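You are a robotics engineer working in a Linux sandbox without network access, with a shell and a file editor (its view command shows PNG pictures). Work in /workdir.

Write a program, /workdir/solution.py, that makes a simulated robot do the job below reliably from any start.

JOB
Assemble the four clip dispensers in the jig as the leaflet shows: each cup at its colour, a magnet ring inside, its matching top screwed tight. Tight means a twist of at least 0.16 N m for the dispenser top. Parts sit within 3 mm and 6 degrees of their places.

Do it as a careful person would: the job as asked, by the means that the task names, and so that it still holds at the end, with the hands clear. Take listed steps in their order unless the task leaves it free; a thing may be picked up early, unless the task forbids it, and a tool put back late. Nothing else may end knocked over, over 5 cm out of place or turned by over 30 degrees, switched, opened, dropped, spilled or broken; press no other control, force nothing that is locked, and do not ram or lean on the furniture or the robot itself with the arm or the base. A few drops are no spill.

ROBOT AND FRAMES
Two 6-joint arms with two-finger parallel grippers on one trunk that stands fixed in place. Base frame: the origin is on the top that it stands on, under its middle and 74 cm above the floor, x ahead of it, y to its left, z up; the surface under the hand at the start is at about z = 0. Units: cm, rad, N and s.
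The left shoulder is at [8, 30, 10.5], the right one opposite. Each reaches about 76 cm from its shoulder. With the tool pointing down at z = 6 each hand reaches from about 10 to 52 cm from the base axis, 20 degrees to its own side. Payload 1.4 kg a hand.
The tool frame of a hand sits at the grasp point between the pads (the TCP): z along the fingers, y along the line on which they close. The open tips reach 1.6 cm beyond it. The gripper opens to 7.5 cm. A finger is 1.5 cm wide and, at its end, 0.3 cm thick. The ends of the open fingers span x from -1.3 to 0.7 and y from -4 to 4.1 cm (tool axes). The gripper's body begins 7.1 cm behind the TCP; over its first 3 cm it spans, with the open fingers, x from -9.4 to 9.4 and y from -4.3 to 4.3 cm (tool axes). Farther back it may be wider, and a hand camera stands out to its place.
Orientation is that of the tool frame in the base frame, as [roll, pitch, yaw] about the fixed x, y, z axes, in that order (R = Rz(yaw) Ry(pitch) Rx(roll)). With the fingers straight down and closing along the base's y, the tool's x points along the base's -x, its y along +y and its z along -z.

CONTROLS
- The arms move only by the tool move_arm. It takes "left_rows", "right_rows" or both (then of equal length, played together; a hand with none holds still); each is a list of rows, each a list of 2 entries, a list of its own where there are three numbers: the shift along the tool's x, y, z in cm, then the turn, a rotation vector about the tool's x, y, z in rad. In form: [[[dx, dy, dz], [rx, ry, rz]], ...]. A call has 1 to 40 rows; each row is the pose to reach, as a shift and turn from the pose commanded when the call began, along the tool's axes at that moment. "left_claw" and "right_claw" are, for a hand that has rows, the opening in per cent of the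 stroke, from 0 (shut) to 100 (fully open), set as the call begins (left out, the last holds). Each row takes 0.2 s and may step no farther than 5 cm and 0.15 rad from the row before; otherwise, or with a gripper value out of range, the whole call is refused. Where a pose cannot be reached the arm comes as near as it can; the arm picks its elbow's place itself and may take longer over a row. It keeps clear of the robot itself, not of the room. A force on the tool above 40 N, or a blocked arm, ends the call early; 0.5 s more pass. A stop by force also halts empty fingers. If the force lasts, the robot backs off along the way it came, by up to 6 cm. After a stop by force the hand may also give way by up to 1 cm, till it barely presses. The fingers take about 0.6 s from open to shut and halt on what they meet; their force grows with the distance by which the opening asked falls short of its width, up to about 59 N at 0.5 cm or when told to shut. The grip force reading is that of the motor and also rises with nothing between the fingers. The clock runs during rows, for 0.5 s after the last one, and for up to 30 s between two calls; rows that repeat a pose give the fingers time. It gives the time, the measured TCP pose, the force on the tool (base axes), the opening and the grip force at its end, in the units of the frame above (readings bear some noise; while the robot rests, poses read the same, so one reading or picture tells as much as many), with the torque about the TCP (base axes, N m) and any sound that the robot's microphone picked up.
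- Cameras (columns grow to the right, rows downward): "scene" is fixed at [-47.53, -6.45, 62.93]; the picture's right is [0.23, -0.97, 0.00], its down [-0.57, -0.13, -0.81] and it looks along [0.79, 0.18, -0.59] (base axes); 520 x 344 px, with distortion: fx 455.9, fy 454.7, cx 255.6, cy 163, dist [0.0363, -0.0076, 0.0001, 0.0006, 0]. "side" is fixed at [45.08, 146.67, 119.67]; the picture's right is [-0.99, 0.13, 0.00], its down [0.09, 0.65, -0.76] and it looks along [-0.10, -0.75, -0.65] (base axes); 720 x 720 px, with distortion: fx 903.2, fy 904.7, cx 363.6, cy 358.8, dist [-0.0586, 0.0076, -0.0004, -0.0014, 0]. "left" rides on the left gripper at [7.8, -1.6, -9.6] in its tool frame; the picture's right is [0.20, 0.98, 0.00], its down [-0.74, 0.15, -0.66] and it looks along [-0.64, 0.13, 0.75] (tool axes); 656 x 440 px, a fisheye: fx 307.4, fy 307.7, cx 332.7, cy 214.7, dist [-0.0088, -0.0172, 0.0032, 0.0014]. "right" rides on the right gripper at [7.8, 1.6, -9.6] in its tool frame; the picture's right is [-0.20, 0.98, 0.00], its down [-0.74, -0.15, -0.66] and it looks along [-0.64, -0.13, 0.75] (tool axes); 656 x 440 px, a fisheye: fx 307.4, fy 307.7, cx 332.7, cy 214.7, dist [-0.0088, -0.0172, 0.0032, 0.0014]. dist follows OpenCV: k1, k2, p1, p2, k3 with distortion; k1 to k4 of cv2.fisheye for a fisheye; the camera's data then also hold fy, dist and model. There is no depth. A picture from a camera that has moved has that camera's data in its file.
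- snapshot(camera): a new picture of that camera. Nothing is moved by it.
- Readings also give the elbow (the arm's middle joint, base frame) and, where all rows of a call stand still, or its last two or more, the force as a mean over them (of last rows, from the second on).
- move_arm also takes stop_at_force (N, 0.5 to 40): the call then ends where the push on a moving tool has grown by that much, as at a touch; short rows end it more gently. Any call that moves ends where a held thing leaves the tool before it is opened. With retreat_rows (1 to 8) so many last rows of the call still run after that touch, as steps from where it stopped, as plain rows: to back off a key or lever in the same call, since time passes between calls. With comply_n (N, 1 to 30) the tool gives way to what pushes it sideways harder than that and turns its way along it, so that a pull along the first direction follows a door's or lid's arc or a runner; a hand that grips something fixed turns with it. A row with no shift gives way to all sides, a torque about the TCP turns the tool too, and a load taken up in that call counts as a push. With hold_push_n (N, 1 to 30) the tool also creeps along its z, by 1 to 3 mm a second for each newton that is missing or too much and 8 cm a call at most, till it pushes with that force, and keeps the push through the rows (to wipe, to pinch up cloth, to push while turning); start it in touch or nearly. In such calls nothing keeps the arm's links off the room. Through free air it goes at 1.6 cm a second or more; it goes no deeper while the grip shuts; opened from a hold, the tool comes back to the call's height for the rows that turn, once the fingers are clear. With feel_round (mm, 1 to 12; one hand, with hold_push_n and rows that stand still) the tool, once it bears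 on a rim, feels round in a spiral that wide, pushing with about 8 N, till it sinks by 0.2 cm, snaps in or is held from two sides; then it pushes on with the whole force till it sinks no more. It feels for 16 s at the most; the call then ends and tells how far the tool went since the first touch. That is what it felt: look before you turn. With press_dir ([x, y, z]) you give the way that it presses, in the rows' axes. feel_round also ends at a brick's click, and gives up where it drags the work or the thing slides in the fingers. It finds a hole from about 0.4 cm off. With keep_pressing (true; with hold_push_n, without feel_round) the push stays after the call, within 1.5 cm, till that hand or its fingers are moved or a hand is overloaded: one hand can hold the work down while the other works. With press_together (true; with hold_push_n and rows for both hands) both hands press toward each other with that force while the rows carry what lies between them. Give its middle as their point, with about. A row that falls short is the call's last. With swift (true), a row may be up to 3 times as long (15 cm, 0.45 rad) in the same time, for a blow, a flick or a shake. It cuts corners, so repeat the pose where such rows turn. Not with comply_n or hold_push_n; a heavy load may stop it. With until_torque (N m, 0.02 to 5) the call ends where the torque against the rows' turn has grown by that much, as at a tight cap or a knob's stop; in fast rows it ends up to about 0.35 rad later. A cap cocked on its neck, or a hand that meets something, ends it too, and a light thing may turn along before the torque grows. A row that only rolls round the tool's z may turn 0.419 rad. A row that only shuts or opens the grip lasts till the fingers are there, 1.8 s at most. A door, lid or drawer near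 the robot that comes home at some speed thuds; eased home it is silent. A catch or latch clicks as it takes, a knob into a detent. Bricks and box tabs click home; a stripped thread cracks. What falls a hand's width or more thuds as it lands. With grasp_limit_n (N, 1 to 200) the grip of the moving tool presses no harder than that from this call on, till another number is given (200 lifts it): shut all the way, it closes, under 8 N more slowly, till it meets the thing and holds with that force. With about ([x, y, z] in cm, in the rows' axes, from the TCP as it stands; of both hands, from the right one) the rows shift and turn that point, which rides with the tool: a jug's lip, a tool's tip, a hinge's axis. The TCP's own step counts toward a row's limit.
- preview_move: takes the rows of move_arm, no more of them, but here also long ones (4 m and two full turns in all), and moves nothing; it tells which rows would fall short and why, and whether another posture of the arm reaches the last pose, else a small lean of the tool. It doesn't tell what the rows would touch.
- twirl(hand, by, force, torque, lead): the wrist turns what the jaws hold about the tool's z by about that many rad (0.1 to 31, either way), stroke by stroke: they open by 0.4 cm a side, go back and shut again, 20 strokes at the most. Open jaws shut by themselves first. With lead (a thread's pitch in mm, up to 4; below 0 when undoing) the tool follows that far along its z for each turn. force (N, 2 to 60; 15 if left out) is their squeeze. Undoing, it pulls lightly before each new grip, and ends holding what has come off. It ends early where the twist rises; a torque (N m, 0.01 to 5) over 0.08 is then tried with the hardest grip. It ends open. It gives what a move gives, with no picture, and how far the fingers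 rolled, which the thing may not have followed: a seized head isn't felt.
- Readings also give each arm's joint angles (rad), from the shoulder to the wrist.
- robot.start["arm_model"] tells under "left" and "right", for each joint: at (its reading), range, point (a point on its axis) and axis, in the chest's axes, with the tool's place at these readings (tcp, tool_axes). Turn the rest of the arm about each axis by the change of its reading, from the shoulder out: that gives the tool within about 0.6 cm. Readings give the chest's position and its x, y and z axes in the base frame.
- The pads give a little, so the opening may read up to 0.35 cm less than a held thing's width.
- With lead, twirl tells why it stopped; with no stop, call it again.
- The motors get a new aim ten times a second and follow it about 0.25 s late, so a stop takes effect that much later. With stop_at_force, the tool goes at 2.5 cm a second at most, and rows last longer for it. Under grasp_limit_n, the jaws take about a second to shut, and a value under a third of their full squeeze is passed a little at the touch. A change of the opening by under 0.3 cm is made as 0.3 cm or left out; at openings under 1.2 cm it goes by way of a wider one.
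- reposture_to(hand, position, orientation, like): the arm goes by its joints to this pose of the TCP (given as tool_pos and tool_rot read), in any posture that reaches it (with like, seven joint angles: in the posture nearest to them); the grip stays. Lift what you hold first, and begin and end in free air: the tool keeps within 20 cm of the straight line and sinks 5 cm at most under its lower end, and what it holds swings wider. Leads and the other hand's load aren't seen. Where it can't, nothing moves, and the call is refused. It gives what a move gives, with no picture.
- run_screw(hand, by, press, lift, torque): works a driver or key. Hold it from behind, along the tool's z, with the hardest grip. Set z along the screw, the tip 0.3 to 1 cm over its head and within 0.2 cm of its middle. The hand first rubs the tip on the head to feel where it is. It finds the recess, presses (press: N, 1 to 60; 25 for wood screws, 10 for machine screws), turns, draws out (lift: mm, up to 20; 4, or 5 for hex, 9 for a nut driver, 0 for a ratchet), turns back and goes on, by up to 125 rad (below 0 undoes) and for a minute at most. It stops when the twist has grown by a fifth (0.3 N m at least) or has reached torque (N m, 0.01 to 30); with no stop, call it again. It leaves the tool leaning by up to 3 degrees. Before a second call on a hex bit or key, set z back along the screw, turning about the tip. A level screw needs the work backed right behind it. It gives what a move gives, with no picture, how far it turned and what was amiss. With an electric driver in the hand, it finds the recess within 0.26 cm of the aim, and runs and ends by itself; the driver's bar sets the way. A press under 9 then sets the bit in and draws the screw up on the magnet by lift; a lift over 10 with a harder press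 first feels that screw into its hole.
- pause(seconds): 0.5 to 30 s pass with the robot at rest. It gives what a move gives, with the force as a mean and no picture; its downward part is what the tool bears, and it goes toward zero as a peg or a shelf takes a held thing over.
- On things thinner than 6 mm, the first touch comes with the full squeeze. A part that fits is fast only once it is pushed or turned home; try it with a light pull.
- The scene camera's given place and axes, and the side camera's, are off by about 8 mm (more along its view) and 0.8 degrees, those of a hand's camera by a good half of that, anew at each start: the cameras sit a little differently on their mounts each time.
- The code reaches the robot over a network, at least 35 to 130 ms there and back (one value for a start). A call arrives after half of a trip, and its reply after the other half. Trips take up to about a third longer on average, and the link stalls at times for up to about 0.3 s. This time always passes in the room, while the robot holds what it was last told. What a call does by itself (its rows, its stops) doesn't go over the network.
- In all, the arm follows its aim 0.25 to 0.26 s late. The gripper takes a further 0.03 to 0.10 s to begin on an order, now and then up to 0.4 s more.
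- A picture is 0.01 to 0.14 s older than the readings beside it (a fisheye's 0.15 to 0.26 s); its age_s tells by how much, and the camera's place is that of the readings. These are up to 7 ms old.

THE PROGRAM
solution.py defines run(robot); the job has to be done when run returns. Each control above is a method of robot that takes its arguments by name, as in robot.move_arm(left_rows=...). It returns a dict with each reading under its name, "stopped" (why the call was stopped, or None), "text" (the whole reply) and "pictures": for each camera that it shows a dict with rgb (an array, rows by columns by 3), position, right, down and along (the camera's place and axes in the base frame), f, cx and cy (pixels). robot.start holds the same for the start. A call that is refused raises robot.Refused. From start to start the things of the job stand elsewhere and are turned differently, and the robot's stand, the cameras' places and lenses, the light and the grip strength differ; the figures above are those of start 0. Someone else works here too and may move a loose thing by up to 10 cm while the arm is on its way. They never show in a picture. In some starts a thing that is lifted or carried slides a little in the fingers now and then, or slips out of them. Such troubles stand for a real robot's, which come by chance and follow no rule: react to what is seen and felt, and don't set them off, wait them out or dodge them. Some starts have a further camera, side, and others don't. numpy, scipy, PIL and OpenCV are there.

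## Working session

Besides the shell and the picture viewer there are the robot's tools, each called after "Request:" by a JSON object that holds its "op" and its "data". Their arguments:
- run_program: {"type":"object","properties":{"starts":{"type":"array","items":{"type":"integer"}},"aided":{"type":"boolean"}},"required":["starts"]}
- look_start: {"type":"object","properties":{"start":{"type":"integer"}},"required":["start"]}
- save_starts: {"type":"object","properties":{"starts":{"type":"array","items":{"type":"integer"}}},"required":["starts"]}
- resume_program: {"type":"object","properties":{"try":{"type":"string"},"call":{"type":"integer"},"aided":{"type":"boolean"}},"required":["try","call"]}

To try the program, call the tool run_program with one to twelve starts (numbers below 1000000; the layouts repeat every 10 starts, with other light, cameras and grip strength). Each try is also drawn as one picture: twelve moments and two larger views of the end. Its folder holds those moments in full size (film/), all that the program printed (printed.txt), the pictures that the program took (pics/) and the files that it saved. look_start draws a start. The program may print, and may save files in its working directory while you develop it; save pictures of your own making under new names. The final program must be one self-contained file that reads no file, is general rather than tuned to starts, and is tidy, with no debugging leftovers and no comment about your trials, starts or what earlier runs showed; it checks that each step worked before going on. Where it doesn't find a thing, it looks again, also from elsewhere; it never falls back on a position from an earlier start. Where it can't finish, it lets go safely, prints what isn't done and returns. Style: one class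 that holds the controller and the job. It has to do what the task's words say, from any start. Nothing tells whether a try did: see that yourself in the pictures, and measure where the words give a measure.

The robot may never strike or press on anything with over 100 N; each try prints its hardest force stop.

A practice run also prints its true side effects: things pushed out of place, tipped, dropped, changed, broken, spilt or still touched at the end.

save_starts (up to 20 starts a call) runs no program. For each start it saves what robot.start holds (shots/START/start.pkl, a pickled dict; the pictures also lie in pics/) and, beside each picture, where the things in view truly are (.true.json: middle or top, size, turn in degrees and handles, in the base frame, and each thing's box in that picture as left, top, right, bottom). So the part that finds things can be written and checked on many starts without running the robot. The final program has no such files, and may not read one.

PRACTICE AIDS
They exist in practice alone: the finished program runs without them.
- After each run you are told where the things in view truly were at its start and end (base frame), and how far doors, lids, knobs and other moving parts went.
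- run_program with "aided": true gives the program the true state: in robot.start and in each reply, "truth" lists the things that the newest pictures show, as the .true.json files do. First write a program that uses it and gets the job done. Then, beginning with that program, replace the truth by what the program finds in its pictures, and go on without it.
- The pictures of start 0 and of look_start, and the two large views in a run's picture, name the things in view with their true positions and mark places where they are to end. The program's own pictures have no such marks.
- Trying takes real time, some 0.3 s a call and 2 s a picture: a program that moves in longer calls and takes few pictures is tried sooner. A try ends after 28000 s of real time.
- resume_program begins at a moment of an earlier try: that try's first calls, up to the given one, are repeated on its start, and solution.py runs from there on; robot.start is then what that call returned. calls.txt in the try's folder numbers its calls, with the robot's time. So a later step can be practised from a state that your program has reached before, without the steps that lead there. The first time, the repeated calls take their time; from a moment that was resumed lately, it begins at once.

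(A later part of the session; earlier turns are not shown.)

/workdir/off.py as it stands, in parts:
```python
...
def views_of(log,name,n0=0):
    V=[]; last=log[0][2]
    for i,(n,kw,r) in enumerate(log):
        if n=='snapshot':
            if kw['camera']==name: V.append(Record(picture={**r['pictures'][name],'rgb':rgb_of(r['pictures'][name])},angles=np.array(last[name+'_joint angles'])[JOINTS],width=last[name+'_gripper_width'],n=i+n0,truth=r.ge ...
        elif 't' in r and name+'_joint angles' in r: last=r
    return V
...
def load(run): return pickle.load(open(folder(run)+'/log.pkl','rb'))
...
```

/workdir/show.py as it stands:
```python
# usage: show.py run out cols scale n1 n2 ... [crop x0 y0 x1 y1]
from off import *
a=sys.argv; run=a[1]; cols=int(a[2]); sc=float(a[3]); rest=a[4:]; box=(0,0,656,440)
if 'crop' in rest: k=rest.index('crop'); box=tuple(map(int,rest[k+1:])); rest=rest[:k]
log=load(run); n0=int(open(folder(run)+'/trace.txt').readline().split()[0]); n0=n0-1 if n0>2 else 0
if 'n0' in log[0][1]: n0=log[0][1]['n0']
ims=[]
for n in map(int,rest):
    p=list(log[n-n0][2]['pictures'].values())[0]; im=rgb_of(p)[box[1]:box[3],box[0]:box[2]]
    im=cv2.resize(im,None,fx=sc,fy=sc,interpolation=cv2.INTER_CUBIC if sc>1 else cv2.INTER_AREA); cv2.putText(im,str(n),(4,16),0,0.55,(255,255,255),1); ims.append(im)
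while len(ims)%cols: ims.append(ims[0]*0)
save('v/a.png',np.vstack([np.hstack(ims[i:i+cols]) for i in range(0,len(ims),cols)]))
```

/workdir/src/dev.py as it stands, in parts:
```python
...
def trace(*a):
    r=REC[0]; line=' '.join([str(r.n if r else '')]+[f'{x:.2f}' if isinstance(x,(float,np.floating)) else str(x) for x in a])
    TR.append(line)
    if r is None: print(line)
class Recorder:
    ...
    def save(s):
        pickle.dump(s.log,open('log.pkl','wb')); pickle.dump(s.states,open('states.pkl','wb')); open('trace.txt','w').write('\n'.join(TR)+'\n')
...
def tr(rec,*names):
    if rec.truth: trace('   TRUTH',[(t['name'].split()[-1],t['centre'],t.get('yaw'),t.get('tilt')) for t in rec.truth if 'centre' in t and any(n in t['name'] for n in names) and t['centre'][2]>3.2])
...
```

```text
Trying again: the cup is no longer where it was
Trying again: no cup can be reached
Trying again: the cup is no longer where it was
Trying again: something is in the way of the cup
Trying again: the top is not between the fingers
Trying again: the top is not between the fingers
Trying again: the top is not between the fingers
Trying again: the top is not between the fingers
Trying again: the top is not between the fingers
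Trying again: the top is not between the fingers
Trying again: the top is not between the fingers
Trying again: the top is not between the fingers
Trying again: the top is not between the fingers
Trying again: the top is not between the fingers
Trying again: the top is not between the fingers
Trying again: the top is not between the fingers
Trying again: the top is not between the fingers
Trying again: the top is not between the fingers
Trying again: the top is not between the fingers
Trying again: the top is not between the fingers
Trying again: the top is not between the fingers
left to do: [('top', 0)]

start 3: the program ran to its end; ended at 419 s after 297 calls; force stops 0; side effects: none; picture: runs/019_start3/film.png
truly, at the start (base frame, cm): dispenser cup middle [57.1, 43.9, 2.9], turned -147.0 degrees; magnet ring middle [23.4, 24.2, 0.5], turned -9.0 degrees; dispenser cup middle [55.1, 29.5, 2.9], turned -155.0 degrees; magnet ring middle [32.1, 20.1, 0.5], turned -46.0 degrees; dispenser cup middle [70.8, 22.8, 2.9], turned -121.0 degrees; magnet ring middle [35.5, 24.3, 0.5], turned -55.0 degrees; dispenser cup middle [37.9, 40.1, 2.9], turned -98.0 degrees; magnet ring middle [17.9, 2.3, 0.5], turned -52.0 degrees; dispenser top middle [26.5, -18.8, 1.0], turned -8.0 degrees; dispenser top middle [6.6, 9.3, 1.0], turned -64.0 degrees; dispenser top middle [17.0, -12.4, 1.0], turned -70.0 degrees; dispenser top middle [9.7, -17.1, 1.0], turned -54.0 degrees; leaflet middle [53.7, -2.9, 13.3], turned -154.0 degrees; postal box lid flap middle [55.8, 58.6, 0.2], turned to 0.0 degrees (shut 90.0, open 0.0); postal box left lid wing middle [69.4, 56.9, 0.2], turned to 0.0 degrees (shut 90.0, open 0.0); postal box lid middle [61.9, 64.7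, 0.2], turned to 0.0 degrees (shut 90.0, open 0.0)
truly, at the end (base frame, cm): dispenser cup middle [46.3, 19.5, 3.8], turned 135.0 degrees; magnet ring middle [23.4, 24.2, 0.5], turned -9.0 degrees; dispenser cup middle [40.0, 13.1, 3.8], turned 134.0 degrees; magnet ring middle [32.1, 20.1, 0.5], turned -46.0 degrees; dispenser cup middle [48.0, 10.0, 2.3], turned -36.0 degrees; magnet ring middle [35.5, 24.3, 0.5], turned -55.0 degrees; dispenser cup middle [27.2, 0.3, 3.8], turned -134.0 degrees; magnet ring middle [17.9, 2.3, 0.5], turned -52.0 degrees; dispenser top middle [26.5, -18.8, 1.0], turned -8.0 degrees; dispenser top middle [6.6, 9.3, 1.0], turned -64.0 degrees; dispenser top middle [17.0, -12.4, 1.0], turned -70.0 degrees; dispenser top middle [9.7, -17.1, 1.0], turned -54.0 degrees; leaflet middle [53.7, -2.9, 13.3], turned -154.0 degrees
truly, parts that move: postal box lid flap turns from 90 (shut) to 0 (open) degrees: 0 at the start, 0 to 0 on the way, 0 at the end; postal box left lid wing turns from 90 (shut) to 0 (open) degrees: 0 at the start, 0 to 0 on the way, 0 at the end; postal box lid turns from 90 (shut) to 0 (open) degrees: 0 at the start, 0 to 0 on the way, 0 at the end; postal box right lid wing turns from 90 (shut) to 0 (open) degrees: 0 at the start, 0 to 0 on the way, 0 at the end; postal box left back ear turns from 90 (shut) to 0 (open) degrees: 0 at the start, 0 to 0 on the way, 0 at the end
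 the cup is not seen in the fingers
Trying again: the cup is not seen in the fingers
Trying again: the cup is not seen in the fingers
Trying again: the cup is not seen in the fingers
Trying again: the left arm does not reach
Trying again: the left arm does not reach
Trying again: the left arm does not reach
Trying again: the left arm does not reach
Trying again: the left arm does not reach
Trying again: the left arm does not reach
Trying again: the left arm does not reach
Trying again: the left arm does not reach
Trying again: the left arm does not reach
Trying again: the left arm does not reach
Trying again: the left arm does not reach
Trying again: the left arm does not reach
Trying again: the left arm does not reach
Trying again: the left arm does not reach
Trying again: the left arm does not reach
Trying again: the left arm does not reach
Trying again: the left arm does not reach
Trying again: the left arm does not reach
Trying again: the left arm does not reach
Trying again: the left arm does not reach
Trying again: the left arm does not reach
Trying again: the left arm does not reach
Trying again: the left arm does not reach
Trying again: the left arm does not reach
Trying again: the left arm does not reach
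Trying again: the left arm does not reach
Trying again: the left arm does not reach
Trying again: the left arm does not reach
Trying again: the left arm does not reach
Trying again: the left arm does not reach
Trying again: the left arm does not reach
Trying again: the left arm does not reach
Trying again: the left arm does not reach
Trying again: the left arm does not reach
Trying again: the left arm does not reach
Trying again: the left arm does not reach
Trying again: the left arm does not reach
Trying again: the left arm does not reach
Trying again: the left arm does not reach
Trying again: the left arm does not reach
Trying again: the left arm does not reach
Trying again: the left arm does not reach
Trying again: the left arm does not reach
Trying again: the left arm does not reach
Trying again: the left arm does not reach
Trying again: the left arm does not reach
Trying again: the left arm does not reach
Trying again: the left arm does not reach
eft)
    ~~~~~~~~~^^^^^^^^^^^
  File "solution.py", line 972, in look
    self.watch_load(hand, view)
    ~~~~~~~~~~~~~~~^^^^^^^^^^^^
  File "solution.py", line 960, in watch_load
    raise Trouble(f"the {part.kind} is not seen in the fingers")
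<run_path>.Trouble: the cup is not seen in the fingers

start 4: the program ran to its end; ended at 1410 s after 702 calls; force stops 0; side effects: none; picture: runs/019_start4/film.png
truly, at the start (base frame, cm): dispenser cup middle [46.1, 43.6, 2.9], turned -113.0 degrees; magnet ring middle [42.2, 30.4, 0.5], turned -35.0 degrees; dispenser cup middle [58.7, 19.9, 2.9], turned -152.0 degrees; magnet ring middle [35.9, 26.2, 0.5], turned -16.0 degrees; dispenser cup middle [53.9, 27.7, 2.9], turned -130.0 degrees; magnet ring middle [30.2, 18.5, 0.5], turned -31.0 degrees; dispenser cup middle [48.9, 33.8, 2.9], turned -117.0 degrees; magnet ring middle [23.7, 10.2, 0.5], turned -13.0 degrees; dispenser top middle [16.8, -21.4, 1.0], turned -32.0 degrees; dispenser top middle [10.5, 1.9, 1.0], turned -56.0 degrees; dispenser top middle [33.0, -10.8, 1.0], turned -53.0 degrees; dispenser top middle [17.1, -2.5, 1.0], turned -77.0 degrees; leaflet middle [63.8, 1.6, 13.3], turned -137.0 degrees; postal box lid flap middle [55.8, 58.6, 0.2], turned to 0.0 degrees (shut 90.0, open 0.0); postal box left lid wing middle [69.4, 56.9, 0.2], turned to 0.0 degrees (shut 90.0, open 0.0); postal box lid middle [61.9, 64.7, 0.2], turned to 0.0 degrees (shut 90.0, open 0.0)
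truly, at the end (base frame, cm): dispenser cup middle [46.3, 19.4, 3.8], turned 135.0 degrees; magnet ring middle [27.2, 0.4, 6.8], turned -87.0 degrees; dispenser cup middle [40.0, 13.1, 3.8], turned 134.0 degrees; magnet ring middle [40.0, 13.1, 6.8], turned -62.0 degrees; dispenser cup middle [33.6, 6.7, 3.8], turned -135.0 degrees; magnet ring middle [46.2, 19.4, 6.8], turned -53.0 degrees; dispenser cup middle [27.2, 0.3, 3.8], turned -136.0 degrees; magnet ring middle [33.6, 6.8, 6.8], turned -11.0 degrees; dispenser top middle [16.8, -21.4, 1.0], turned -32.0 degrees; dispenser top middle [40.0, 13.1, 6.7], turned -87.0 degrees; dispenser top middle [33.0, -10.8, 1.0], turned -53.0 degrees; dispenser top middle [27.2, 0.3, 6.7], turned -72.0 degrees; leaflet middle [63.8, 1.6, 13.3], turned -137.0 degrees
truly, parts that move: postal box lid flap turns from 90 (shut) to 0 (open) degrees: 0 at the start, 0 to 0 on the way, 0 at the end; postal box left lid wing turns from 90 (shut) to 0 (open) degrees: 0 at the start, 0 to 0 on the way, 0 at the end; postal box lid turns from 90 (shut) to 0 (open) degrees: 0 at the start, 0 to 0 on the way, 0 at the end; postal box right lid wing turns from 90 (shut) to 0 (open) degrees: 0 at the start, 0 to 0 on the way, 0 at the end
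as stopped: out of reach
Trying again: the left arm was stopped: out of reach
Trying again: the left arm was stopped: out of reach
Trying again: the left arm was stopped: out of reach
Trying again: the left arm was stopped: out of reach
Trying again: the left arm was stopped: out of reach
Trying again: the left arm was stopped: out of reach
Trying again: the left arm was stopped: out of reach
Trying again: the left arm was stopped: out of reach
Trying again: the left arm was stopped: out of reach
Trying again: the left arm was stopped: out of reach
Trying again: the left arm was stopped: out of reach
Trying again: the left arm was stopped: out of reach
Trying again: the left arm was stopped: out of reach
Trying again: the left arm was stopped: out of reach
Trying again: the left arm was stopped: out of reach
Trying again: the left arm was stopped: out of reach
Trying again: the left arm was stopped: out of reach
Trying again: the left arm was stopped: out of reach
Trying again: the left arm was stopped: out of reach
Trying again: the left arm was stopped: out of reach
Trying again: the left arm was stopped: out of reach
Trying again: the left arm was stopped: out of reach
Trying again: the left arm was stopped: out of reach
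Trying again: the left arm was stopped: out of reach
Trying again: the left arm was stopped: out of reach
Trying again: the left arm was stopped: out of reach
Trying again: the left arm was stopped: out of reach
Trying again: the left arm was stopped: out of reach
Trying again: the left arm was stopped: out of reach
Trying again: the left arm was stopped: out of reach
Trying again: the left arm was stopped: out of reach
Trying again: the left arm was stopped: out of reach
Trying again: the left arm was stopped: out of reach
Trying again: the left arm was stopped: out of reach
Trying again: the left arm was stopped: out of reach
Trying again: the left arm was stopped: out of reach
Trying again: the left arm was stopped: out of reach
Trying again: the left arm was stopped: out of reach
Trying again: the left arm was stopped: out of reach
Trying again: the left arm was stopped: out of reach
Trying again: the left arm was stopped: out of reach
Trying again: the left arm was stopped: out of reach
Trying again: the left arm was stopped: out of reach
Trying again: the left arm was stopped: out of reach
Trying again: the left arm was stopped: out of reach
Trying again: the left arm was stopped: out of reach
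left to do: [('top', 0), ('top', 2)]

start 5: the program ran to its end; ended at 912 s after 454 calls; force stops 0; side effects: none; picture: runs/019_start5/film.png
truly, at the start (base frame, cm): dispenser cup middle [56.4, 41.5, 2.9], turned -175.0 degrees; magnet ring middle [42.7, 30.2, 0.5], turned -19.0 degrees; dispenser cup middle [61.6, 25.2, 2.9], turned -133.0 degrees; magnet ring middle [28.8, 20.3, 0.5], turned -70.0 degrees; dispenser cup middle [53.2, 26.8, 2.9], turned -155.0 degrees; magnet ring middle [34.9, 24.5, 0.5], turned -66.0 degrees; dispenser cup middle [49.2, 33.2, 2.9], turned -133.0 degrees; magnet ring middle [26.5, 11.0, 0.5], turned -16.0 degrees; dispenser top middle [27.7, -18.3, 1.0], turned -40.0 degrees; dispenser top middle [12.4, 8.4, 1.0], turned -56.0 degrees; dispenser top middle [22.1, -7.6, 1.0], turned -20.0 degrees; dispenser top middle [10.4, -6.3, 1.0], turned -58.0 degrees; leaflet middle [53.1, -3.4, 13.3], turned -131.0 degrees; postal box lid flap middle [55.8, 58.6, 0.2], turned to 0.0 degrees (shut 90.0, open 0.0); postal box left lid wing middle [69.4, 56.9, 0.2], turned to 0.0 degrees (shut 90.0, open 0.0); postal box lid middle [61.9, 64.7, 0.2], turned to 0.0 degrees (shut 90.0, open 0.0)
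truly, at the end (base frame, cm): dispenser cup middle [46.3, 19.5, 3.8], turned 134.0 degrees; magnet ring middle [27.3, 0.3, 6.8], turned -66.0 degrees; dispenser cup middle [40.0, 13.0, 3.8], turned -136.0 degrees; magnet ring middle [33.5, 6.8, 6.8], turned -92.0 degrees; dispenser cup middle [33.6, 6.8, 3.8], turned 134.0 degrees; magnet ring middle [46.4, 19.5, 6.8], turned -101.0 degrees; dispenser cup middle [27.2, 0.3, 3.8], turned 135.0 degrees; magnet ring middle [40.0, 13.1, 6.8], turned -19.0 degrees; dispenser top middle [46.3, 19.5, 6.7], turned -18.0 degrees; dispenser top middle [40.0, 13.0, 6.7], turned -94.0 degrees; dispenser top middle [33.6, 6.8, 6.7], turned -154.0 degrees; dispenser top middle [27.2, 0.3, 6.7], turned -85.0 degrees; leaflet middle [53.1, -3.4, 13.3], turned -131.0 degrees
truly, parts that move: postal box lid flap turns from 90 (shut) to 0 (open) degrees: 0 at the start, 0 to 0 on the way, 0 at the end; postal box left lid wing turns from 90 (shut) to 0 (open) degrees: 0 at the start, 0 to 0 on the way, 0 at the end; postal box lid turns from 90 (shut) to 0 (open) degrees: 0 at the start, 0 to 0 on the way, 0 at the end; postal box right lid wing turns from 90 (shut) to 0 (open) degrees: 0 at the start, 0 to 0 on the way, 0 at the end; postal box left back ear turns from 90 (shut) to 0 (open) degrees: 0 at the start, 0 to 0 on the way, 0 at the end
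Trying again: the cup rests on the pocket's rim
Trying again: the cup rests on the pocket's rim
Trying again: the cup is no longer where it was
Trying again: the cup is no longer where it was
left to do: []

start 6: the program ran to its end; ended at 907 s after 556 calls; force stops 0; side effects: none; picture: runs/019_start6/film.png
truly, at the start (base frame, cm): dispenser cup middle [57.5, 40.1, 2.9], turned -176.0 degrees; magnet ring middle [38.2, 25.1, 0.5], turned -13.0 degrees; dispenser cup middle [54.8, 28.1, 2.9], turned -170.0 degrees; magnet ring middle [31.1, 16.9, 0.5], turned -45.0 degrees; dispenser cup middle [65.3, 32.5, 2.9], turned -132.0 degrees; magnet ring middle [29.0, 22.8, 0.5], turned -59.0 degrees; dispenser cup middle [39.3, 35.0, 2.9], turned -117.0 degrees; magnet ring middle [20.3, 8.3, 0.5], turned -11.0 degrees; dispenser top middle [20.4, -25.8, 1.0], turned -77.0 degrees; dispenser top middle [15.6, 2.4, 1.0], turned -13.0 degrees; dispenser top middle [29.2, -9.0, 1.0], turned -60.0 degrees; dispenser top middle [6.5, 9.5, 1.0], turned -34.0 degrees; leaflet middle [60.9, 2.2, 13.3], turned -149.0 degrees; postal box lid flap middle [55.8, 58.6, 0.2], turned to 0.0 degrees (shut 90.0, open 0.0); postal box left lid wing middle [69.4, 56.9, 0.2], turned to 0.0 degrees (shut 90.0, open 0.0); postal box lid middle [61.9, 64.7, 0.2], turned to 0.0 degrees (shut 90.0, open 0.0)
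truly, at the end (base frame, cm): dispenser cup middle [46.3, 19.5, 3.8], turned 135.0 degrees; magnet ring middle [27.1, 0.4, 6.8], turned -51.0 degrees; dispenser cup middle [40.0, 13.1, 3.8], turned 134.0 degrees; magnet ring middle [33.6, 6.7, 6.8], turned -67.0 degrees; dispenser cup middle [33.6, 6.7, 3.8], turned -136.0 degrees; magnet ring middle [39.9, 13.1, 6.8], turned -92.0 degrees; dispenser cup middle [27.2, 0.3, 3.8], turned -135.0 degrees; magnet ring middle [46.4, 19.5, 6.8], turned -2.0 degrees; dispenser top middle [20.4, -25.8, 1.0], turned -77.0 degrees; dispenser top middle [40.0, 13.1, 6.7], turned -56.0 degrees; dispenser top middle [33.6, 6.7, 6.7], turned -53.0 degrees; dispenser top middle [6.5, 9.5, 1.0], turned -34.0 degrees; leaflet middle [60.9, 2.2, 13.3], turned -149.0 degrees
truly, parts that move: postal box lid flap turns from 90 (shut) to 0 (open) degrees: 0 at the start, 0 to 0 on the way, 0 at the end; postal box left lid wing turns from 90 (shut) to 0 (open) degrees: 0 at the start, 0 to 0 on the way, 0 at the end; postal box lid turns from 90 (shut) to 0 (open) degrees: 0 at the start, 0 to 0 on the way, 0 at the end; postal box left back ear turns from 90 (shut) to 0 (open) degrees: 0 at the start, 0 to 0 on the way, 0 at the end
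 arm has no free way
Trying again: the left arm has no free way
Trying again: the left arm has no free way
Trying again: the left arm has no free way
Trying again: the left arm has no free way
Trying again: the left arm has no free way
Trying again: the left arm has no free way
Trying again: the left arm does not reach
Trying again: the left arm does not reach
Trying again: the left arm does not reach
Trying again: the left arm does not reach
Trying again: the left arm does not reach
Trying again: the left arm does not reach
Trying again: the left arm does not reach
Trying again: the left arm does not reach
Trying again: the left arm does not reach
Trying again: the left arm does not reach
Trying again: the left arm does not reach
Trying again: the left arm does not reach
Trying again: the left arm does not reach
Trying again: the left arm does not reach
Trying again: the left arm does not reach
Trying again: the left arm does not reach
Trying again: the left arm does not reach
Trying again: the left arm does not reach
Trying again: the left arm does not reach
Trying again: the left arm does not reach
Trying again: the left arm does not reach
Trying again: the left arm does not reach
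Trying again: the left arm does not reach
Trying again: the left arm does not reach
Trying again: the left arm does not reach
Trying again: the left arm does not reach
Trying again: the left arm does not reach
Trying again: the left arm does not reach
Trying again: the left arm does not reach
Trying again: the left arm does not reach
Trying again: the left arm does not reach
Trying again: the left arm does not reach
Trying again: the left arm does not reach
Trying again: the left arm does not reach
Trying again: the left arm does not reach
Trying again: the left arm does not reach
Trying again: the left arm does not reach
Trying again: the left arm does not reach
Trying again: the left arm does not reach
Trying again: the left arm does not reach
Trying again: the left arm does not reach
Trying again: the left arm does not reach
Trying again: the left arm does not reach
Trying again: the left arm does not reach
Trying again: the left arm does not reach
Trying again: the left arm does not reach
Trying again: the left arm does not reach
Trying again: the left arm does not reach
Trying again: the left arm does not reach
Trying again: the left arm does not reach
Trying again: the left arm does not reach
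Trying again: the left arm does not reach
left to do: [('top', 0), ('top', 3)]

start 7: the program ran to its end; ended at 316 s after 247 calls; force stops 0; side effects: none; picture: runs/019_start7/film.png
truly, at the start (base frame, cm): dispenser cup middle [41.1, 41.1, 2.9], turned 179.0 degrees; magnet ring middle [34.4, 26.5, 0.5], turned -51.0 degrees; dispenser cup middle [54.1, 27.1, 2.9], turned -164.0 degrees; magnet ring middle [34.9, 19.6, 0.5], turned -54.0 degrees; dispenser cup middle [65.4, 34.3, 2.9], turned -99.0 degrees; magnet ring middle [26.9, 15.3, 0.5], turned -23.0 degrees; dispenser cup middle [45.5, 32.7, 2.9], turned -166.0 degrees; magnet ring middle [17.7, 19.3, 0.5], turned -64.0 degrees; dispenser top middle [15.8, -17.8, 1.0], turned -21.0 degrees; dispenser top middle [13.3, 2.8, 1.0], turned -16.0 degrees; dispenser top middle [30.2, -8.8, 1.0], turned -62.0 degrees; dispenser top middle [9.1, -10.3, 1.0], turned -41.0 degrees; leaflet middle [55.9, -5.7, 13.3], turned -140.0 degrees; postal box lid flap middle [55.8, 58.6, 0.2], turned to 0.0 degrees (shut 90.0, open 0.0); postal box left lid wing middle [69.4, 56.9, 0.2], turned to 0.0 degrees (shut 90.0, open 0.0); postal box lid middle [61.9, 64.7, 0.2], turned to 0.0 degrees (shut 90.0, open 0.0)
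truly, at the end (base frame, cm): dispenser cup middle [46.3, 19.4, 3.8], turned 135.0 degrees; magnet ring middle [34.4, 26.5, 0.5], turned -51.0 degrees; dispenser cup middle [88.5, 79.3, 3.2], turned 130.0 degrees; magnet ring middle [34.9, 19.6, 0.5], turned -54.0 degrees; dispenser cup middle [65.4, 34.3, 2.9], turned -99.0 degrees; magnet ring middle [26.9, 15.3, 0.5], turned -23.0 degrees; dispenser cup middle [27.2, 0.4, 3.8], turned 136.0 degrees; magnet ring middle [17.7, 19.3, 0.5], turned -64.0 degrees; dispenser top middle [15.8, -17.8, 1.0], turned -21.0 degrees; dispenser top middle [13.3, 2.8, 1.0], turned -16.0 degrees; dispenser top middle [30.2, -8.8, 1.0], turned -62.0 degrees; dispenser top middle [9.1, -10.3, 1.0], turned -41.0 degrees; leaflet middle [55.9, -5.7, 13.3], turned -140.0 degrees
truly, parts that move: postal box lid flap turns from 90 (shut) to 0 (open) degrees: 0 at the start, 0 to 0 on the way, 0 at the end; postal box left lid wing turns from 90 (shut) to 0 (open) degrees: 0 at the start, 0 to 0 on the way, 0 at the end; postal box lid turns from 90 (shut) to 0 (open) degrees: 0 at the start, 0 to 0 on the way, 0 at the end; postal box right lid wing turns from 90 (shut) to 0 (open) degrees: 0 at the start, 0 to 0 on the way, 0 at the end
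fingers
Trying again: the cup is not seen in the fingers
Trying again: the left arm does not reach
Trying again: the left arm does not reach
Trying again: the left arm does not reach
Trying again: the left arm does not reach
Trying again: the left arm does not reach
Trying again: the left arm does not reach
Trying again: the left arm does not reach
Trying again: the left arm does not reach
Trying again: the left arm does not reach
Trying again: the left arm does not reach
Trying again: the left arm does not reach
Trying again: the left arm does not reach
Trying again: the left arm does not reach
Trying again: the left arm does not reach
Trying again: the left arm does not reach
Trying again: the left arm does not reach
Trying again: the left arm does not reach
Trying again: the left arm does not reach
Trying again: the left arm does not reach
Trying again: the left arm does not reach
Trying again: the left arm does not reach
Trying again: the left arm does not reach
Trying again: the left arm does not reach
Trying again: the left arm does not reach
Trying again: the left arm does not reach
Trying again: the left arm does not reach
Trying again: the left arm does not reach
Trying again: the left arm does not reach
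Trying again: the left arm does not reach
Trying again: the left arm does not reach
Trying again: the left arm does not reach
Trying again: the left arm does not reach
Trying again: the left arm does not reach
Trying again: the left arm does not reach
Trying again: the left arm does not reach
Trying again: the left arm does not reach
Trying again: the left arm does not reach
Trying again: the left arm does not reach
Trying again: the left arm does not reach
Trying again: the left arm does not reach
Trying again: the left arm does not reach
Trying again: the left arm does not reach
Trying again: the left arm does not reach
Trying again: the left arm does not reach
Trying again: the left arm does not reach
Trying again: the left arm does not reach
Trying again: the left arm does not reach
Trying again: the left arm does not reach
Trying again: the left arm does not reach
Trying again: the left arm does not reach
Trying again: the left arm does not reach
eft)
    ~~~~~~~~~^^^^^^^^^^^
  File "solution.py", line 972, in look
    self.watch_load(hand, view)
    ~~~~~~~~~~~~~~~^^^^^^^^^^^^
  File "solution.py", line 960, in watch_load
    raise Trouble(f"the {part.kind} is not seen in the fingers")
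<run_path>.Trouble: the cup is not seen in the fingers

start 8: the program ran to its end; ended at 1527 s after 965 calls; force stops 0; side effects: none; picture: runs/019_start8/film.png
truly, at the start (base frame, cm): dispenser cup middle [47.6, 46.6, 2.9], turned -141.0 degrees; magnet ring middle [43.5, 28.1, 0.5], turned -46.0 degrees; dispenser cup middle [56.9, 27.4, 2.9], turned -166.0 degrees; magnet ring middle [30.9, 16.5, 0.5], turned -40.0 degrees; dispenser cup middle [65.1, 36.9, 2.9], turned -159.0 degrees; magnet ring middle [25.9, 12.8, 0.5], turned -56.0 degrees; dispenser cup middle [41.4, 34.9, 2.9], turned -106.0 degrees; magnet ring middle [17.9, 14.1, 0.5], turned -14.0 degrees; dispenser top middle [10.1, -17.7, 1.0], turned -55.0 degrees; dispenser top middle [7.5, 9.6, 1.0], turned -40.0 degrees; dispenser top middle [16.7, 0.8, 1.0], turned -25.0 degrees; dispenser top middle [7.8, -6.8, 1.0], turned -42.0 degrees; postal box lid flap middle [55.8, 58.6, 0.2], turned to 0.0 degrees (shut 90.0, open 0.0); leaflet middle [56.1, -3.6, 13.3], turned -122.0 degrees; postal box lid middle [61.9, 64.7, 0.2], turned to 0.0 degrees (shut 90.0, open 0.0)
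truly, at the end (base frame, cm): dispenser cup middle [46.3, 19.4, 3.8], turned 136.0 degrees; magnet ring middle [33.6, 6.7, 6.8], turned -87.0 degrees; dispenser cup middle [40.0, 13.1, 3.8], turned 134.0 degrees; magnet ring middle [40.0, 13.1, 6.8], turned -58.0 degrees; dispenser cup middle [33.6, 6.7, 3.8], turned 134.0 degrees; magnet ring middle [46.3, 19.5, 6.8], turned -59.0 degrees; dispenser cup middle [27.2, 0.3, 3.8], turned -135.0 degrees; magnet ring middle [27.2, 0.3, 6.8], turned -9.0 degrees; dispenser top middle [10.1, -17.7, 1.0], turned -55.0 degrees; dispenser top middle [40.0, 13.1, 6.7], turned -95.0 degrees; dispenser top middle [33.6, 6.7, 6.7], turned -81.0 degrees; dispenser top middle [27.2, 0.3, 6.7], turned -154.0 degrees; leaflet middle [56.1, -3.6, 13.3], turned -122.0 degrees
truly, parts that move: postal box lid flap turns from 90 (shut) to 0 (open) degrees: 0 at the start, 0 to 0 on the way, 0 at the end; postal box lid turns from 90 (shut) to 0 (open) degrees: 0 at the start, 0 to 0 on the way, 0 at the end; postal box left lid wing turns from 90 (shut) to 0 (open) degrees: 0 at the start, 0 to 0 on the way, 0 at the end; postal box right lid wing turns from 90 (shut) to 0 (open) degrees: 0 at the start, 0 to 0 on the way, 0 at the end; postal box back wall turns from 90 (shut) to 0 (open) degrees: -0 at the start, -0 to -0 on the way, -0 at the end; postal box left back ear turns from 90 (shut) to 0 (open) degrees: 0 at the start, 0 to 0 on the way, 0 at the end
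e left arm was stopped: out of reach
Trying again: the left arm was stopped: out of reach
Trying again: the left arm was stopped: out of reach
Trying again: the left arm was stopped: out of reach
Trying again: the left arm was stopped: out of reach
Trying again: the left arm was stopped: out of reach
Trying again: the left arm was stopped: out of reach
Trying again: the left arm was stopped: out of reach
Trying again: the left arm was stopped: out of reach
Trying again: the left arm was stopped: out of reach
Trying again: the left arm was stopped: out of reach
Trying again: the left arm was stopped: out of reach
Trying again: the left arm was stopped: out of reach
Trying again: the left arm was stopped: out of reach
Trying again: the left arm was stopped: out of reach
Trying again: the left arm was stopped: out of reach
Trying again: the left arm was stopped: out of reach
Trying again: the left arm was stopped: out of reach
Trying again: the left arm was stopped: out of reach
Trying again: the left arm was stopped: out of reach
Trying again: the left arm was stopped: out of reach
Trying again: the left arm was stopped: out of reach
Trying again: the left arm was stopped: out of reach
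Trying again: the left arm was stopped: out of reach
Trying again: the left arm was stopped: out of reach
Trying again: the left arm was stopped: out of reach
Trying again: the left arm was stopped: out of reach
Trying again: the left arm was stopped: out of reach
Trying again: the left arm was stopped: out of reach
Trying again: the left arm was stopped: out of reach
Trying again: the left arm was stopped: out of reach
Trying again: the left arm was stopped: out of reach
Trying again: the left arm was stopped: out of reach
Trying again: the left arm was stopped: out of reach
Trying again: the left arm was stopped: out of reach
Trying again: the left arm was stopped: out of reach
Trying again: the left arm was stopped: out of reach
Trying again: the left arm was stopped: out of reach
Trying again: the left arm was stopped: out of reach
Trying again: the left arm was stopped: out of reach
Trying again: the left arm was stopped: out of reach
Trying again: the left arm was stopped: out of reach
Trying again: the left arm was stopped: out of reach
Trying again: the left arm was stopped: out of reach
Trying again: the left arm was stopped: out of reach
Trying again: the left arm was stopped: out of reach
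Trying again: the left arm was stopped: out of reach
left to do: [('top', 0)]

start 9: the program ran to its end; ended at 748 s after 444 calls; force stops 0; side effects: none; picture: runs/019_start9/film.png
truly, at the start (base frame, cm): dispenser cup middle [42.6, 40.8, 2.9], turned 178.0 degrees; magnet ring middle [41.4, 24.5, 0.5], turned -24.0 degrees; dispenser cup middle [56.3, 24.0, 2.9], turned -120.0 degrees; magnet ring middle [24.5, 21.6, 0.5], turned -34.0 degrees; dispenser cup middle [62.8, 36.4, 2.9], turned -150.0 degrees; magnet ring middle [24.0, 13.7, 0.5], turned -68.0 degrees; dispenser cup middle [49.2, 32.0, 2.9], turned -144.0 degrees; magnet ring middle [19.4, 6.6, 0.5], turned -66.0 degrees; dispenser top middle [17.8, -22.4, 1.0], turned -25.0 degrees; dispenser top middle [13.9, 15.5, 1.0], turned -38.0 degrees; dispenser top middle [22.0, -8.5, 1.0], turned -52.0 degrees; dispenser top middle [10.6, -6.3, 1.0], turned -47.0 degrees; leaflet middle [52.7, -0.5, 13.3], turned -136.0 degrees; postal box lid flap middle [55.8, 58.6, 0.2], turned to 0.0 degrees (shut 90.0, open 0.0); postal box left lid wing middle [69.4, 56.9, 0.2], turned to 0.0 degrees (shut 90.0, open 0.0); postal box lid middle [61.9, 64.7, 0.2], turned to 0.0 degrees (shut 90.0, open 0.0)
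truly, at the end (base frame, cm): dispenser cup middle [46.3, 19.5, 3.8], turned 135.0 degrees; magnet ring middle [27.2, 0.3, 6.8], turned -33.0 degrees; dispenser cup middle [40.0, 13.1, 3.8], turned -136.0 degrees; magnet ring middle [46.4, 19.5, 6.8], turned -52.0 degrees; dispenser cup middle [33.6, 6.7, 3.8], turned 134.0 degrees; magnet ring middle [39.9, 13.1, 6.8], turned -71.0 degrees; dispenser cup middle [27.2, 0.3, 3.8], turned 134.0 degrees; magnet ring middle [33.7, 6.7, 6.8], turned -47.0 degrees; dispenser top middle [17.8, -22.4, 1.0], turned -25.0 degrees; dispenser top middle [40.0, 13.1, 6.7], turned -100.0 degrees; dispenser top middle [33.6, 6.7, 6.7], turned -67.0 degrees; dispenser top middle [27.2, 0.3, 6.7], turned -74.0 degrees; leaflet middle [52.7, -0.5, 13.3], turned -136.0 degrees
truly, parts that move: postal box lid flap turns from 90 (shut) to 0 (open) degrees: 0 at the start, 0 to 0 on the way, 0 at the end; postal box left lid wing turns from 90 (shut) to 0 (open) degrees: 0 at the start, 0 to 0 on the way, 0 at the end; postal box lid turns from 90 (shut) to 0 (open) degrees: 0 at the start, 0 to 0 on the way, 0 at the end; postal box right lid wing turns from 90 (shut) to 0 (open) degrees: 0 at the start, 0 to 0 on the way, 0 at the end; postal box left back ear turns from 90 (shut) to 0 (open) degrees: 0 at the start, 0 to 0 on the way, 0 at the end
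o way there; nothing moved
Trying again: it found no way there; nothing moved
Trying again: it found no way there; nothing moved
Trying again: it found no way there; nothing moved
Trying again: it found no way there; nothing moved
Trying again: it found no way there; nothing moved
Trying again: it found no way there; nothing moved
Trying again: it found no way there; nothing moved
Trying again: it found no way there; nothing moved
Trying again: it found no way there; nothing moved
Trying again: it found no way there; nothing moved
Trying again: it found no way there; nothing moved
Trying again: it found no way there; nothing moved
Trying again: it found no way there; nothing moved
Trying again: it found no way there; nothing moved
Trying again: it found no way there; nothing moved
Trying again: it found no way there; nothing moved
Trying again: it found no way there; nothing moved
Trying again: it found no way there; nothing moved
Trying again: it found no way there; nothing moved
Trying again: it found no way there; nothing moved
Trying again: it found no way there; nothing moved
Trying again: it found no way there; nothing moved
Trying again: it found no way there; nothing moved
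Trying again: it found no way there; nothing moved
Trying again: it found no way there; nothing moved
Trying again: it found no way there; nothing moved
Trying again: it found no way there; nothing moved
Trying again: it found no way there; nothing moved
Trying again: it found no way there; nothing moved
Trying again: it found no way there; nothing moved
Trying again: it found no way there; nothing moved
Trying again: it found no way there; nothing moved
Trying again: it found no way there; nothing moved
Trying again: it found no way there; nothing moved
Trying again: it found no way there; nothing moved
Trying again: it found no way there; nothing moved
Trying again: it found no way there; nothing moved
Trying again: it found no way there; nothing moved
Trying again: it found no way there; nothing moved
Trying again: it found no way there; nothing moved
Trying again: it found no way there; nothing moved
Trying again: it found no way there; nothing moved
Trying again: it found no way there; nothing moved
Trying again: it found no way there; nothing moved
Trying again: it found no way there; nothing moved
Trying again: it found no way there; nothing moved
Trying again: it found no way there; nothing moved
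Trying again: it found no way there; nothing moved
left to do: [('top', 0)]
```

```bash
cd /workdir
cat > tr.sh <<'E'
#!/bin/bash
# usage: tr.sh run from to  -> trace lines in call range
awk -v a=$2 -v b=$3 '$1>=a && $1<=b' runs/$1*/trace.txt | grep -v "MARK\| t [0-9]" | cut -c1-${4:-200}
E
chmod +x tr.sh; for s in 0 1 2 3 4 5 6 7 8 9; do echo "== $s $(tail -1 runs/019_start$s/trace.txt)"; grep "TROUBLE" runs/019_start$s/trace.txt | awk '{n=$1; $1="";$2=""; if($0!=p){printf "%s%s;", n, $0; c++} p=$0; if(c>7) exit}'; echo; done
```

```text
== 0 939 real 1906.15 cpu 119.89 sim 1526.40
94  something is in the way of the cup;106  the cup is not between the fingers;166  something is in the way of the cup;176  the cup is not between the fingers;545  the top is no longer where it was;553  the left arm was stopped: out of reach;
== 1 405 real 1253.97 cpu 39.54 sim 838.50

== 2 857 real 1926.26 cpu 143.64 sim 1481.90
96  the cup is not between the fingers;128  the cup is no longer where it was;152  the cup is not between the fingers;160  the left arm does not reach;168  the cup is not between the fingers;198  the cup is no longer where it was;202  no cup can be reached;224  the cup is no longer where it was;
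== 3 297 real 591.53 cpu 32.63 sim 419.00
108  the cup is not between the fingers;114  the cup is no longer where it was;129  the cup is not seen in the fingers;132  there is no free place for the cup;135  the cup is not seen in the fingers;162  there is no free place for the cup;165  the cup is not seen in the fingers;213  there is no free place for the cup;
== 4 702 real 1705.34 cpu 124.26 sim 1409.50
31  the cup is no longer where it was;308  the left arm was stopped: out of reach;
== 5 454 real 1384.19 cpu 48.20 sim 911.70
27  the cup rests on the pocket's rim;51  the cup is no longer where it was;
== 6 556 real 1325.60 cpu 69.53 sim 907.00
104  the cup is not between the fingers;118  something is in the way of the cup;126  the cup is not between the fingers;414  the left arm has no free way;452  the left arm does not reach;
== 7 247 real 421.64 cpu 20.26 sim 316.00
64  the cup is not seen in the fingers;194  the left arm does not reach;
== 8 965 real 2050.57 cpu 93.46 sim 1526.50
203  the ring is no longer where it was;373  the left arm was stopped: out of reach;
== 9 375 real 1148.77 cpu 41.68 sim 748.10
20  the left arm was stopped: stopped in row 20 (left hand): the held thing left the tool; the commanded pose is now the measured one;361  the top is no longer where it was;370  the left arm was stopped: out of reach;373  it found no way there; nothing moved;
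```

```bash
cd /workdir && echo == 7; ./tr.sh 019_start7 50 75 180; echo == 9; ./tr.sh 019_start9 12 34 180; echo == 3; ./tr.sh 019_start3 100 136 180
```

```text
== 7
52   look 143 cb71/0.93 cr52/0.87 [-0.11 -0.13 -0.07  0.13  0.2  -0.21]
52  placed True 52/0.87 [-0.04  0.02  0.    0.   -0.   -0.  ]
52    TRUTH c[46.3,19.4,3.8]/0 c[27.2,0.4,3.8]/0
52 PICK left cup blue [54.36 27.57] yaw 15.77 tilt 15.00 room 2.29
52 travel left [52.83 27.14  8.46] 55 short -0.20 zmax 10.31
55   look 21 cg88/0.96 cb62/0.82 [ 0.19  0.15  0.18 -0.33 -0.18  0.27]
57   look 23 cb62/0.82 cg52/0.57 [-0.03  0.09  0.    0.03 -0.09  0.13]
57  line_up 0 miss [ 0.12  0.05 -0.02  0.02 -0.18 -0.16] h 0.86 rest tilt 0.19 [ 0.    1.08  0.   -0.31  0.16 -0.2 ]
59   look 22 cb67/0.88 cg52/0.57 [-0.    0.04 -0.07  0.02 -0.14  0.02]
59  at grasp [ 0.09  0.05 -0.2   0.01  0.15  0.57]
60  closed 4.35 27.70
62   load 55 0.80 [ 0.06  0.07 -0.01 -0.42  0.13 -0.47]
62   look 22 cg40/0.93 [ 0.04  0.01  0.03  0.03 -0.05  0.05]
62      held [0.64 0.07 3.78] true-est [0.06 0.01 0.  ] tilt 0
62    TRUTH c[46.3,19.4,3.8]/0 c[54.3,27.1,4.6]/0 c[27.2,0.4,3.8]/0
62  suits -0.03 0.21 8.39
62 SET DOWN [46.94 34.4 ]
62 travel left [46.62 34.2   5.32] 19 short -0.50 zmax 6.39
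64   load 7 0.11 [-0.47  0.15  0.1   0.36 -6.98 -0.34]
64 TROUBLE the cup is not seen in the fingers
64    TRUTH c[46.3,19.4,3.8]/0 c[27.2,0.4,3.8]/0
67   load 5 0.08 [-0.4   0.16 -0.22  1.68 -9.15 -0.86]
67 TROUBLE the cup is not seen in the fingers
67    TRUTH c[46.3,19.4,3.8]/0 c[46.3,33.6,4.8]/1 c[27.2,0.4,3.8]/0
70   load 5 0.08 [-0.45  0.15  0.07  0.53 -6.98 -0.52]
70 TROUBLE the cup is not seen in the fingers
70    TRUTH c[46.3,19.4,3.8]/0 c[46.5,33.6,7.0]/1 c[27.2,0.4,3.8]/0
73   load 5 0.08 [-0.46  0.14  0.11  0.27 -6.82 -0.43]
73 TROUBLE the cup is not seen in the fingers
73    TRUTH c[46.3,19.4,3.8]/0 c[46.5,33.6,9.0]/1 c[27.2,0.4,3.8]/0
== 9
13   look 69 cr61/0.80 cb43/0.81 cy49/0.94 [-0.03  0.11 -0.03 -0.   -0.2   0.25]
13  line_up 0 miss [-0.06 -0.11  0.02  0.08  0.18 -0.14] h 0.85 rest tilt 0.43 [ 0.    1.35  0.    0.22 -0.32 -0.08]
15   look 68 cr61/0.80 cb39/0.89 cy43/0.98 [-0.   -0.    0.09  0.19 -0.08  0.11]
15  at grasp [-0.08 -0.11 -0.13 -0.04  0.46 -0.12]
16  closed 4.36 27.90
18   load 46 0.72 [ 0.   -0.01 -0.1   0.31 -0.01  0.17]
18   look 72 cy73/0.92 rb32/0.59 [-0.06  0.01 -0.09 -0.09  0.26 -0.05]
18      held [0.25 0.   3.84] true-est [0.08 0.09 0.06] tilt 0
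18    TRUTH c[42.7,41.0,4.3]/0
18  suits 0.07 0.17 0.67
18 OVER cup red 0.00
18 travel left [46.35 19.43  7.84] 38 short -0.06 zmax 7.97
19 STOP stopped in row 20 (left hand): the held thing left the tool; the commanded pose is now the measured one | t: 38.1 left_tool_pos: [33.32, 30.09, 7.46] left_tool_rot: [3.098,
20 TROUBLE the left arm was stopped: stopped in row 20 (left hand): the held thing left the tool; the commanded pose is now the measured one
20    TRUTH c[42.7,41.0,4.3]/0
24   look 229 rb46/0.85 rb37/0.69 [ 0.19 -0.12  0.13  0.18 -0.25 -0.18]
24   new cup red [32.8  29.92] 52.45 80 0.87 []
24   new ring black [24.71 21.09] -0.00 43 0.90 [array([19.85,  5.99]), array([41.61, 24.3 ]), array([24.31, 13.11])]
24 PICK left cup yellow [49.19 31.92] yaw 37.26 tilt 6.88 room 3.06
24 travel left [48.48 31.38  8.64] 16 short -0.02 zmax 11.40
26   look 21 cg36/1.00 cb87/0.95 cy65/0.86 [-0.04  0.21 -0.07 -0.3   0.54 -0.25]
28   look 22 cg25/0.89 cb82/0.89 cy59/0.78 [-0.07  0.04 -0.06 -0.    0.06 -0.12]
28  line_up 0 miss [-0.03  0.09  0.    0.21 -0.04  0.05] h 0.87 rest tilt 0.15 [0.   1.2  0.   0.07 0.32 0.  ]
30   look 22 cb81/0.88 cy55/0.72 [ 0.04  0.09  0.02 -0.03 -0.13  0.04]
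30  at grasp [-0.01  0.09  0.07  0.24 -0.06  0.07]
31  closed 4.36 26.80
33   load 42 0.66 [-0.01 -0.01 -0.08  0.47  0.06  0.25]
33   look 22 cb87/0.95 [-0.03  0.01  0.01  0.04  0.41  0.1 ]
33      held [0.1  0.   3.63] true-est [-0.02  0.06 -0.03] tilt 0
33    TRUTH c[49.3,32.0,4.4]/0
33  suits -0.04 -0.04 0.22
33 OVER cup yellow 0.00
33 travel left [27.52  0.08  7.62] 29 short -0.20 zmax 8.49
== 3
101   look 138 cb54/0.90 cr49/0.82 [-0.   -0.09 -0.04  0.06  0.11 -0.12]
101  placed True 49/0.82 [-0.04  0.03  0.    0.   -0.   -0.  ]
101    TRUTH c[46.3,19.5,3.8]/0 c[40.0,13.1,3.8]/0 c[27.2,0.3,3.8]/0
101 PICK left cup green [70.75 23.44] yaw -30.59 tilt 52.50 room 1.24
101 travel left [67.17 25.56  6.51] 57 short -0.20 zmax 10.28
104   look 0 cg40/0.53 [-0.17  0.17  0.52 -0.62 -0.51  0.01]
106   look 0 cg42/0.55 [-0.05  0.08  0.21  0.94  0.37  0.01]
106  line_up 0 miss [ 0.01 -0.14 -0.   -0.63 -0.26 -1.91] h 1.39 rest tilt 1.30 [ 0.    1.3   0.   -0.01 -0.97 -1.79]
108   look 0  [-0.01 -0.04  0.05  0.06 -0.64  0.  ]
108 TROUBLE the cup is not between the fingers
108    TRUTH c[46.3,19.5,3.8]/0 c[40.0,13.1,3.8]/0 c[27.2,0.3,3.8]/0
112   look 0 cg51/0.55 [-0.08 -0.13 -0.11  0.41 -0.38 -0.04]
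112 PICK left cup green [71.19 23.26] yaw -30.36 tilt 52.50 room 1.24
112 travel left [67.6  25.36  6.51] 14 short -0.20 zmax 7.54
114   look 0  [ 0.11  0.01 -0.19 -0.78 -0.2   0.02]
114 TROUBLE the cup is no longer where it was
114    TRUTH c[46.3,19.5,3.8]/0 c[40.0,13.1,3.8]/0 c[27.2,0.3,3.8]/0
118   look 0  [0. 0. 0. 0. 0. 0.]
118   new cup green [71.17 23.25] 59.93 50 0.66 []
118 PICK left cup green [71.17 23.25] yaw -30.07 tilt 52.50 room 1.23
118 travel left [67.58 25.33  6.5 ] 9 short -0.20 zmax 8.62
120   look 0 cg44/0.58 [ 0.08  0.08  0.   -0.7  -0.01  0.03]
122   look 0 cg49/0.64 [-0.11  0.08  0.24  0.84  0.05  0.  ]
122  line_up 0 miss [-0.01 -0.13 -0.   -0.81  0.31 -1.19] h 1.87 rest tilt 1.17 [ 0.    1.72  0.   -0.01 -0.71 -0.95]
124   look 0 cg39/0.51 [-0.01 -0.12 -0.04  0.29  0.43  0.  ]
124  line_up 1 miss [-0.11  0.26  0.01 -0.54  0.23 -0.  ] h 1.11 rest tilt 1.58 [ 0.    0.83  0.    0.62  0.75 -0.71]
126   look 0 cg49/0.53 [ 0.02  0.07 -0.04  1.04  0.38  0.02]
126  at grasp [-0.06  0.22  0.   -1.6  -0.24 -3.37]
127  closed 4.35 25.40
129   load 20 0.27 [ 0.61 -0.04 -0.64  1.65 10.8   2.09]
129 TROUBLE the cup is not seen in the fingers
129    TRUTH c[46.3,19.5,3.8]/0 c[40.0,13.1,3.8]/0 c[70.4,22.7,3.5]/1 c[27.2,0.3,3.8]/0
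132   load 23 0.30 [ 0.6  -0.04 -0.58  0.14 10.64  1.27]
132   look 0  [0. 0. 0. 0. 0. 0.]
132      held [ 3.22 -0.    1.95] true-est [-0.03  0.37  0.29] tilt 3
132  suits 0.25 0.22 55.34
132 TROUBLE there is no free place for the cup
132    TRUTH c[46.3,19.5,3.8]/0 c[40.0,13.1,3.8]/0 c[70.9,22.6,5.8]/3 c[27.2,0.3,3.8]/0
135   load 21 0.28 [ 0.13 -0.05 -0.31  0.59  0.24  0.34]
135 TROUBLE the cup is not seen in the fingers
135    TRUTH c[46.3,19.5,3.8]/0 c[40.0,13.1,3.8]/0 c[70.3,22.6,7.7]/5 c[27.2,0.3,3.8]/0
```

```bash
cd /workdir && sed -i "s/log=load(run); n0=.*/log=load(run); n0=0/" show.py && python3 - <<'E'
from off import *
ims=[]
for run,n in (('019_start7',62),('019_start7',64),('019_start3',104),('019_start3',126),('019_start3',129),('019_start2',96)):
    v=[v for v in views_of(load(run),'left') if v.n==n][0]; im=v.picture['rgb'][20:380,130:530].copy(); im=np.clip((im/255.)**0.7*255,0,255).astype(np.uint8); cv2.putText(im,run[-1]+'/'+str(n),(4,16),0,0.55,(255,255,255),1); ims.append(im)
save('v/a.png',np.vstack([np.hstack(ims[:3]),np.hstack(ims[3:])]))
E
```

```text
(no output)
```

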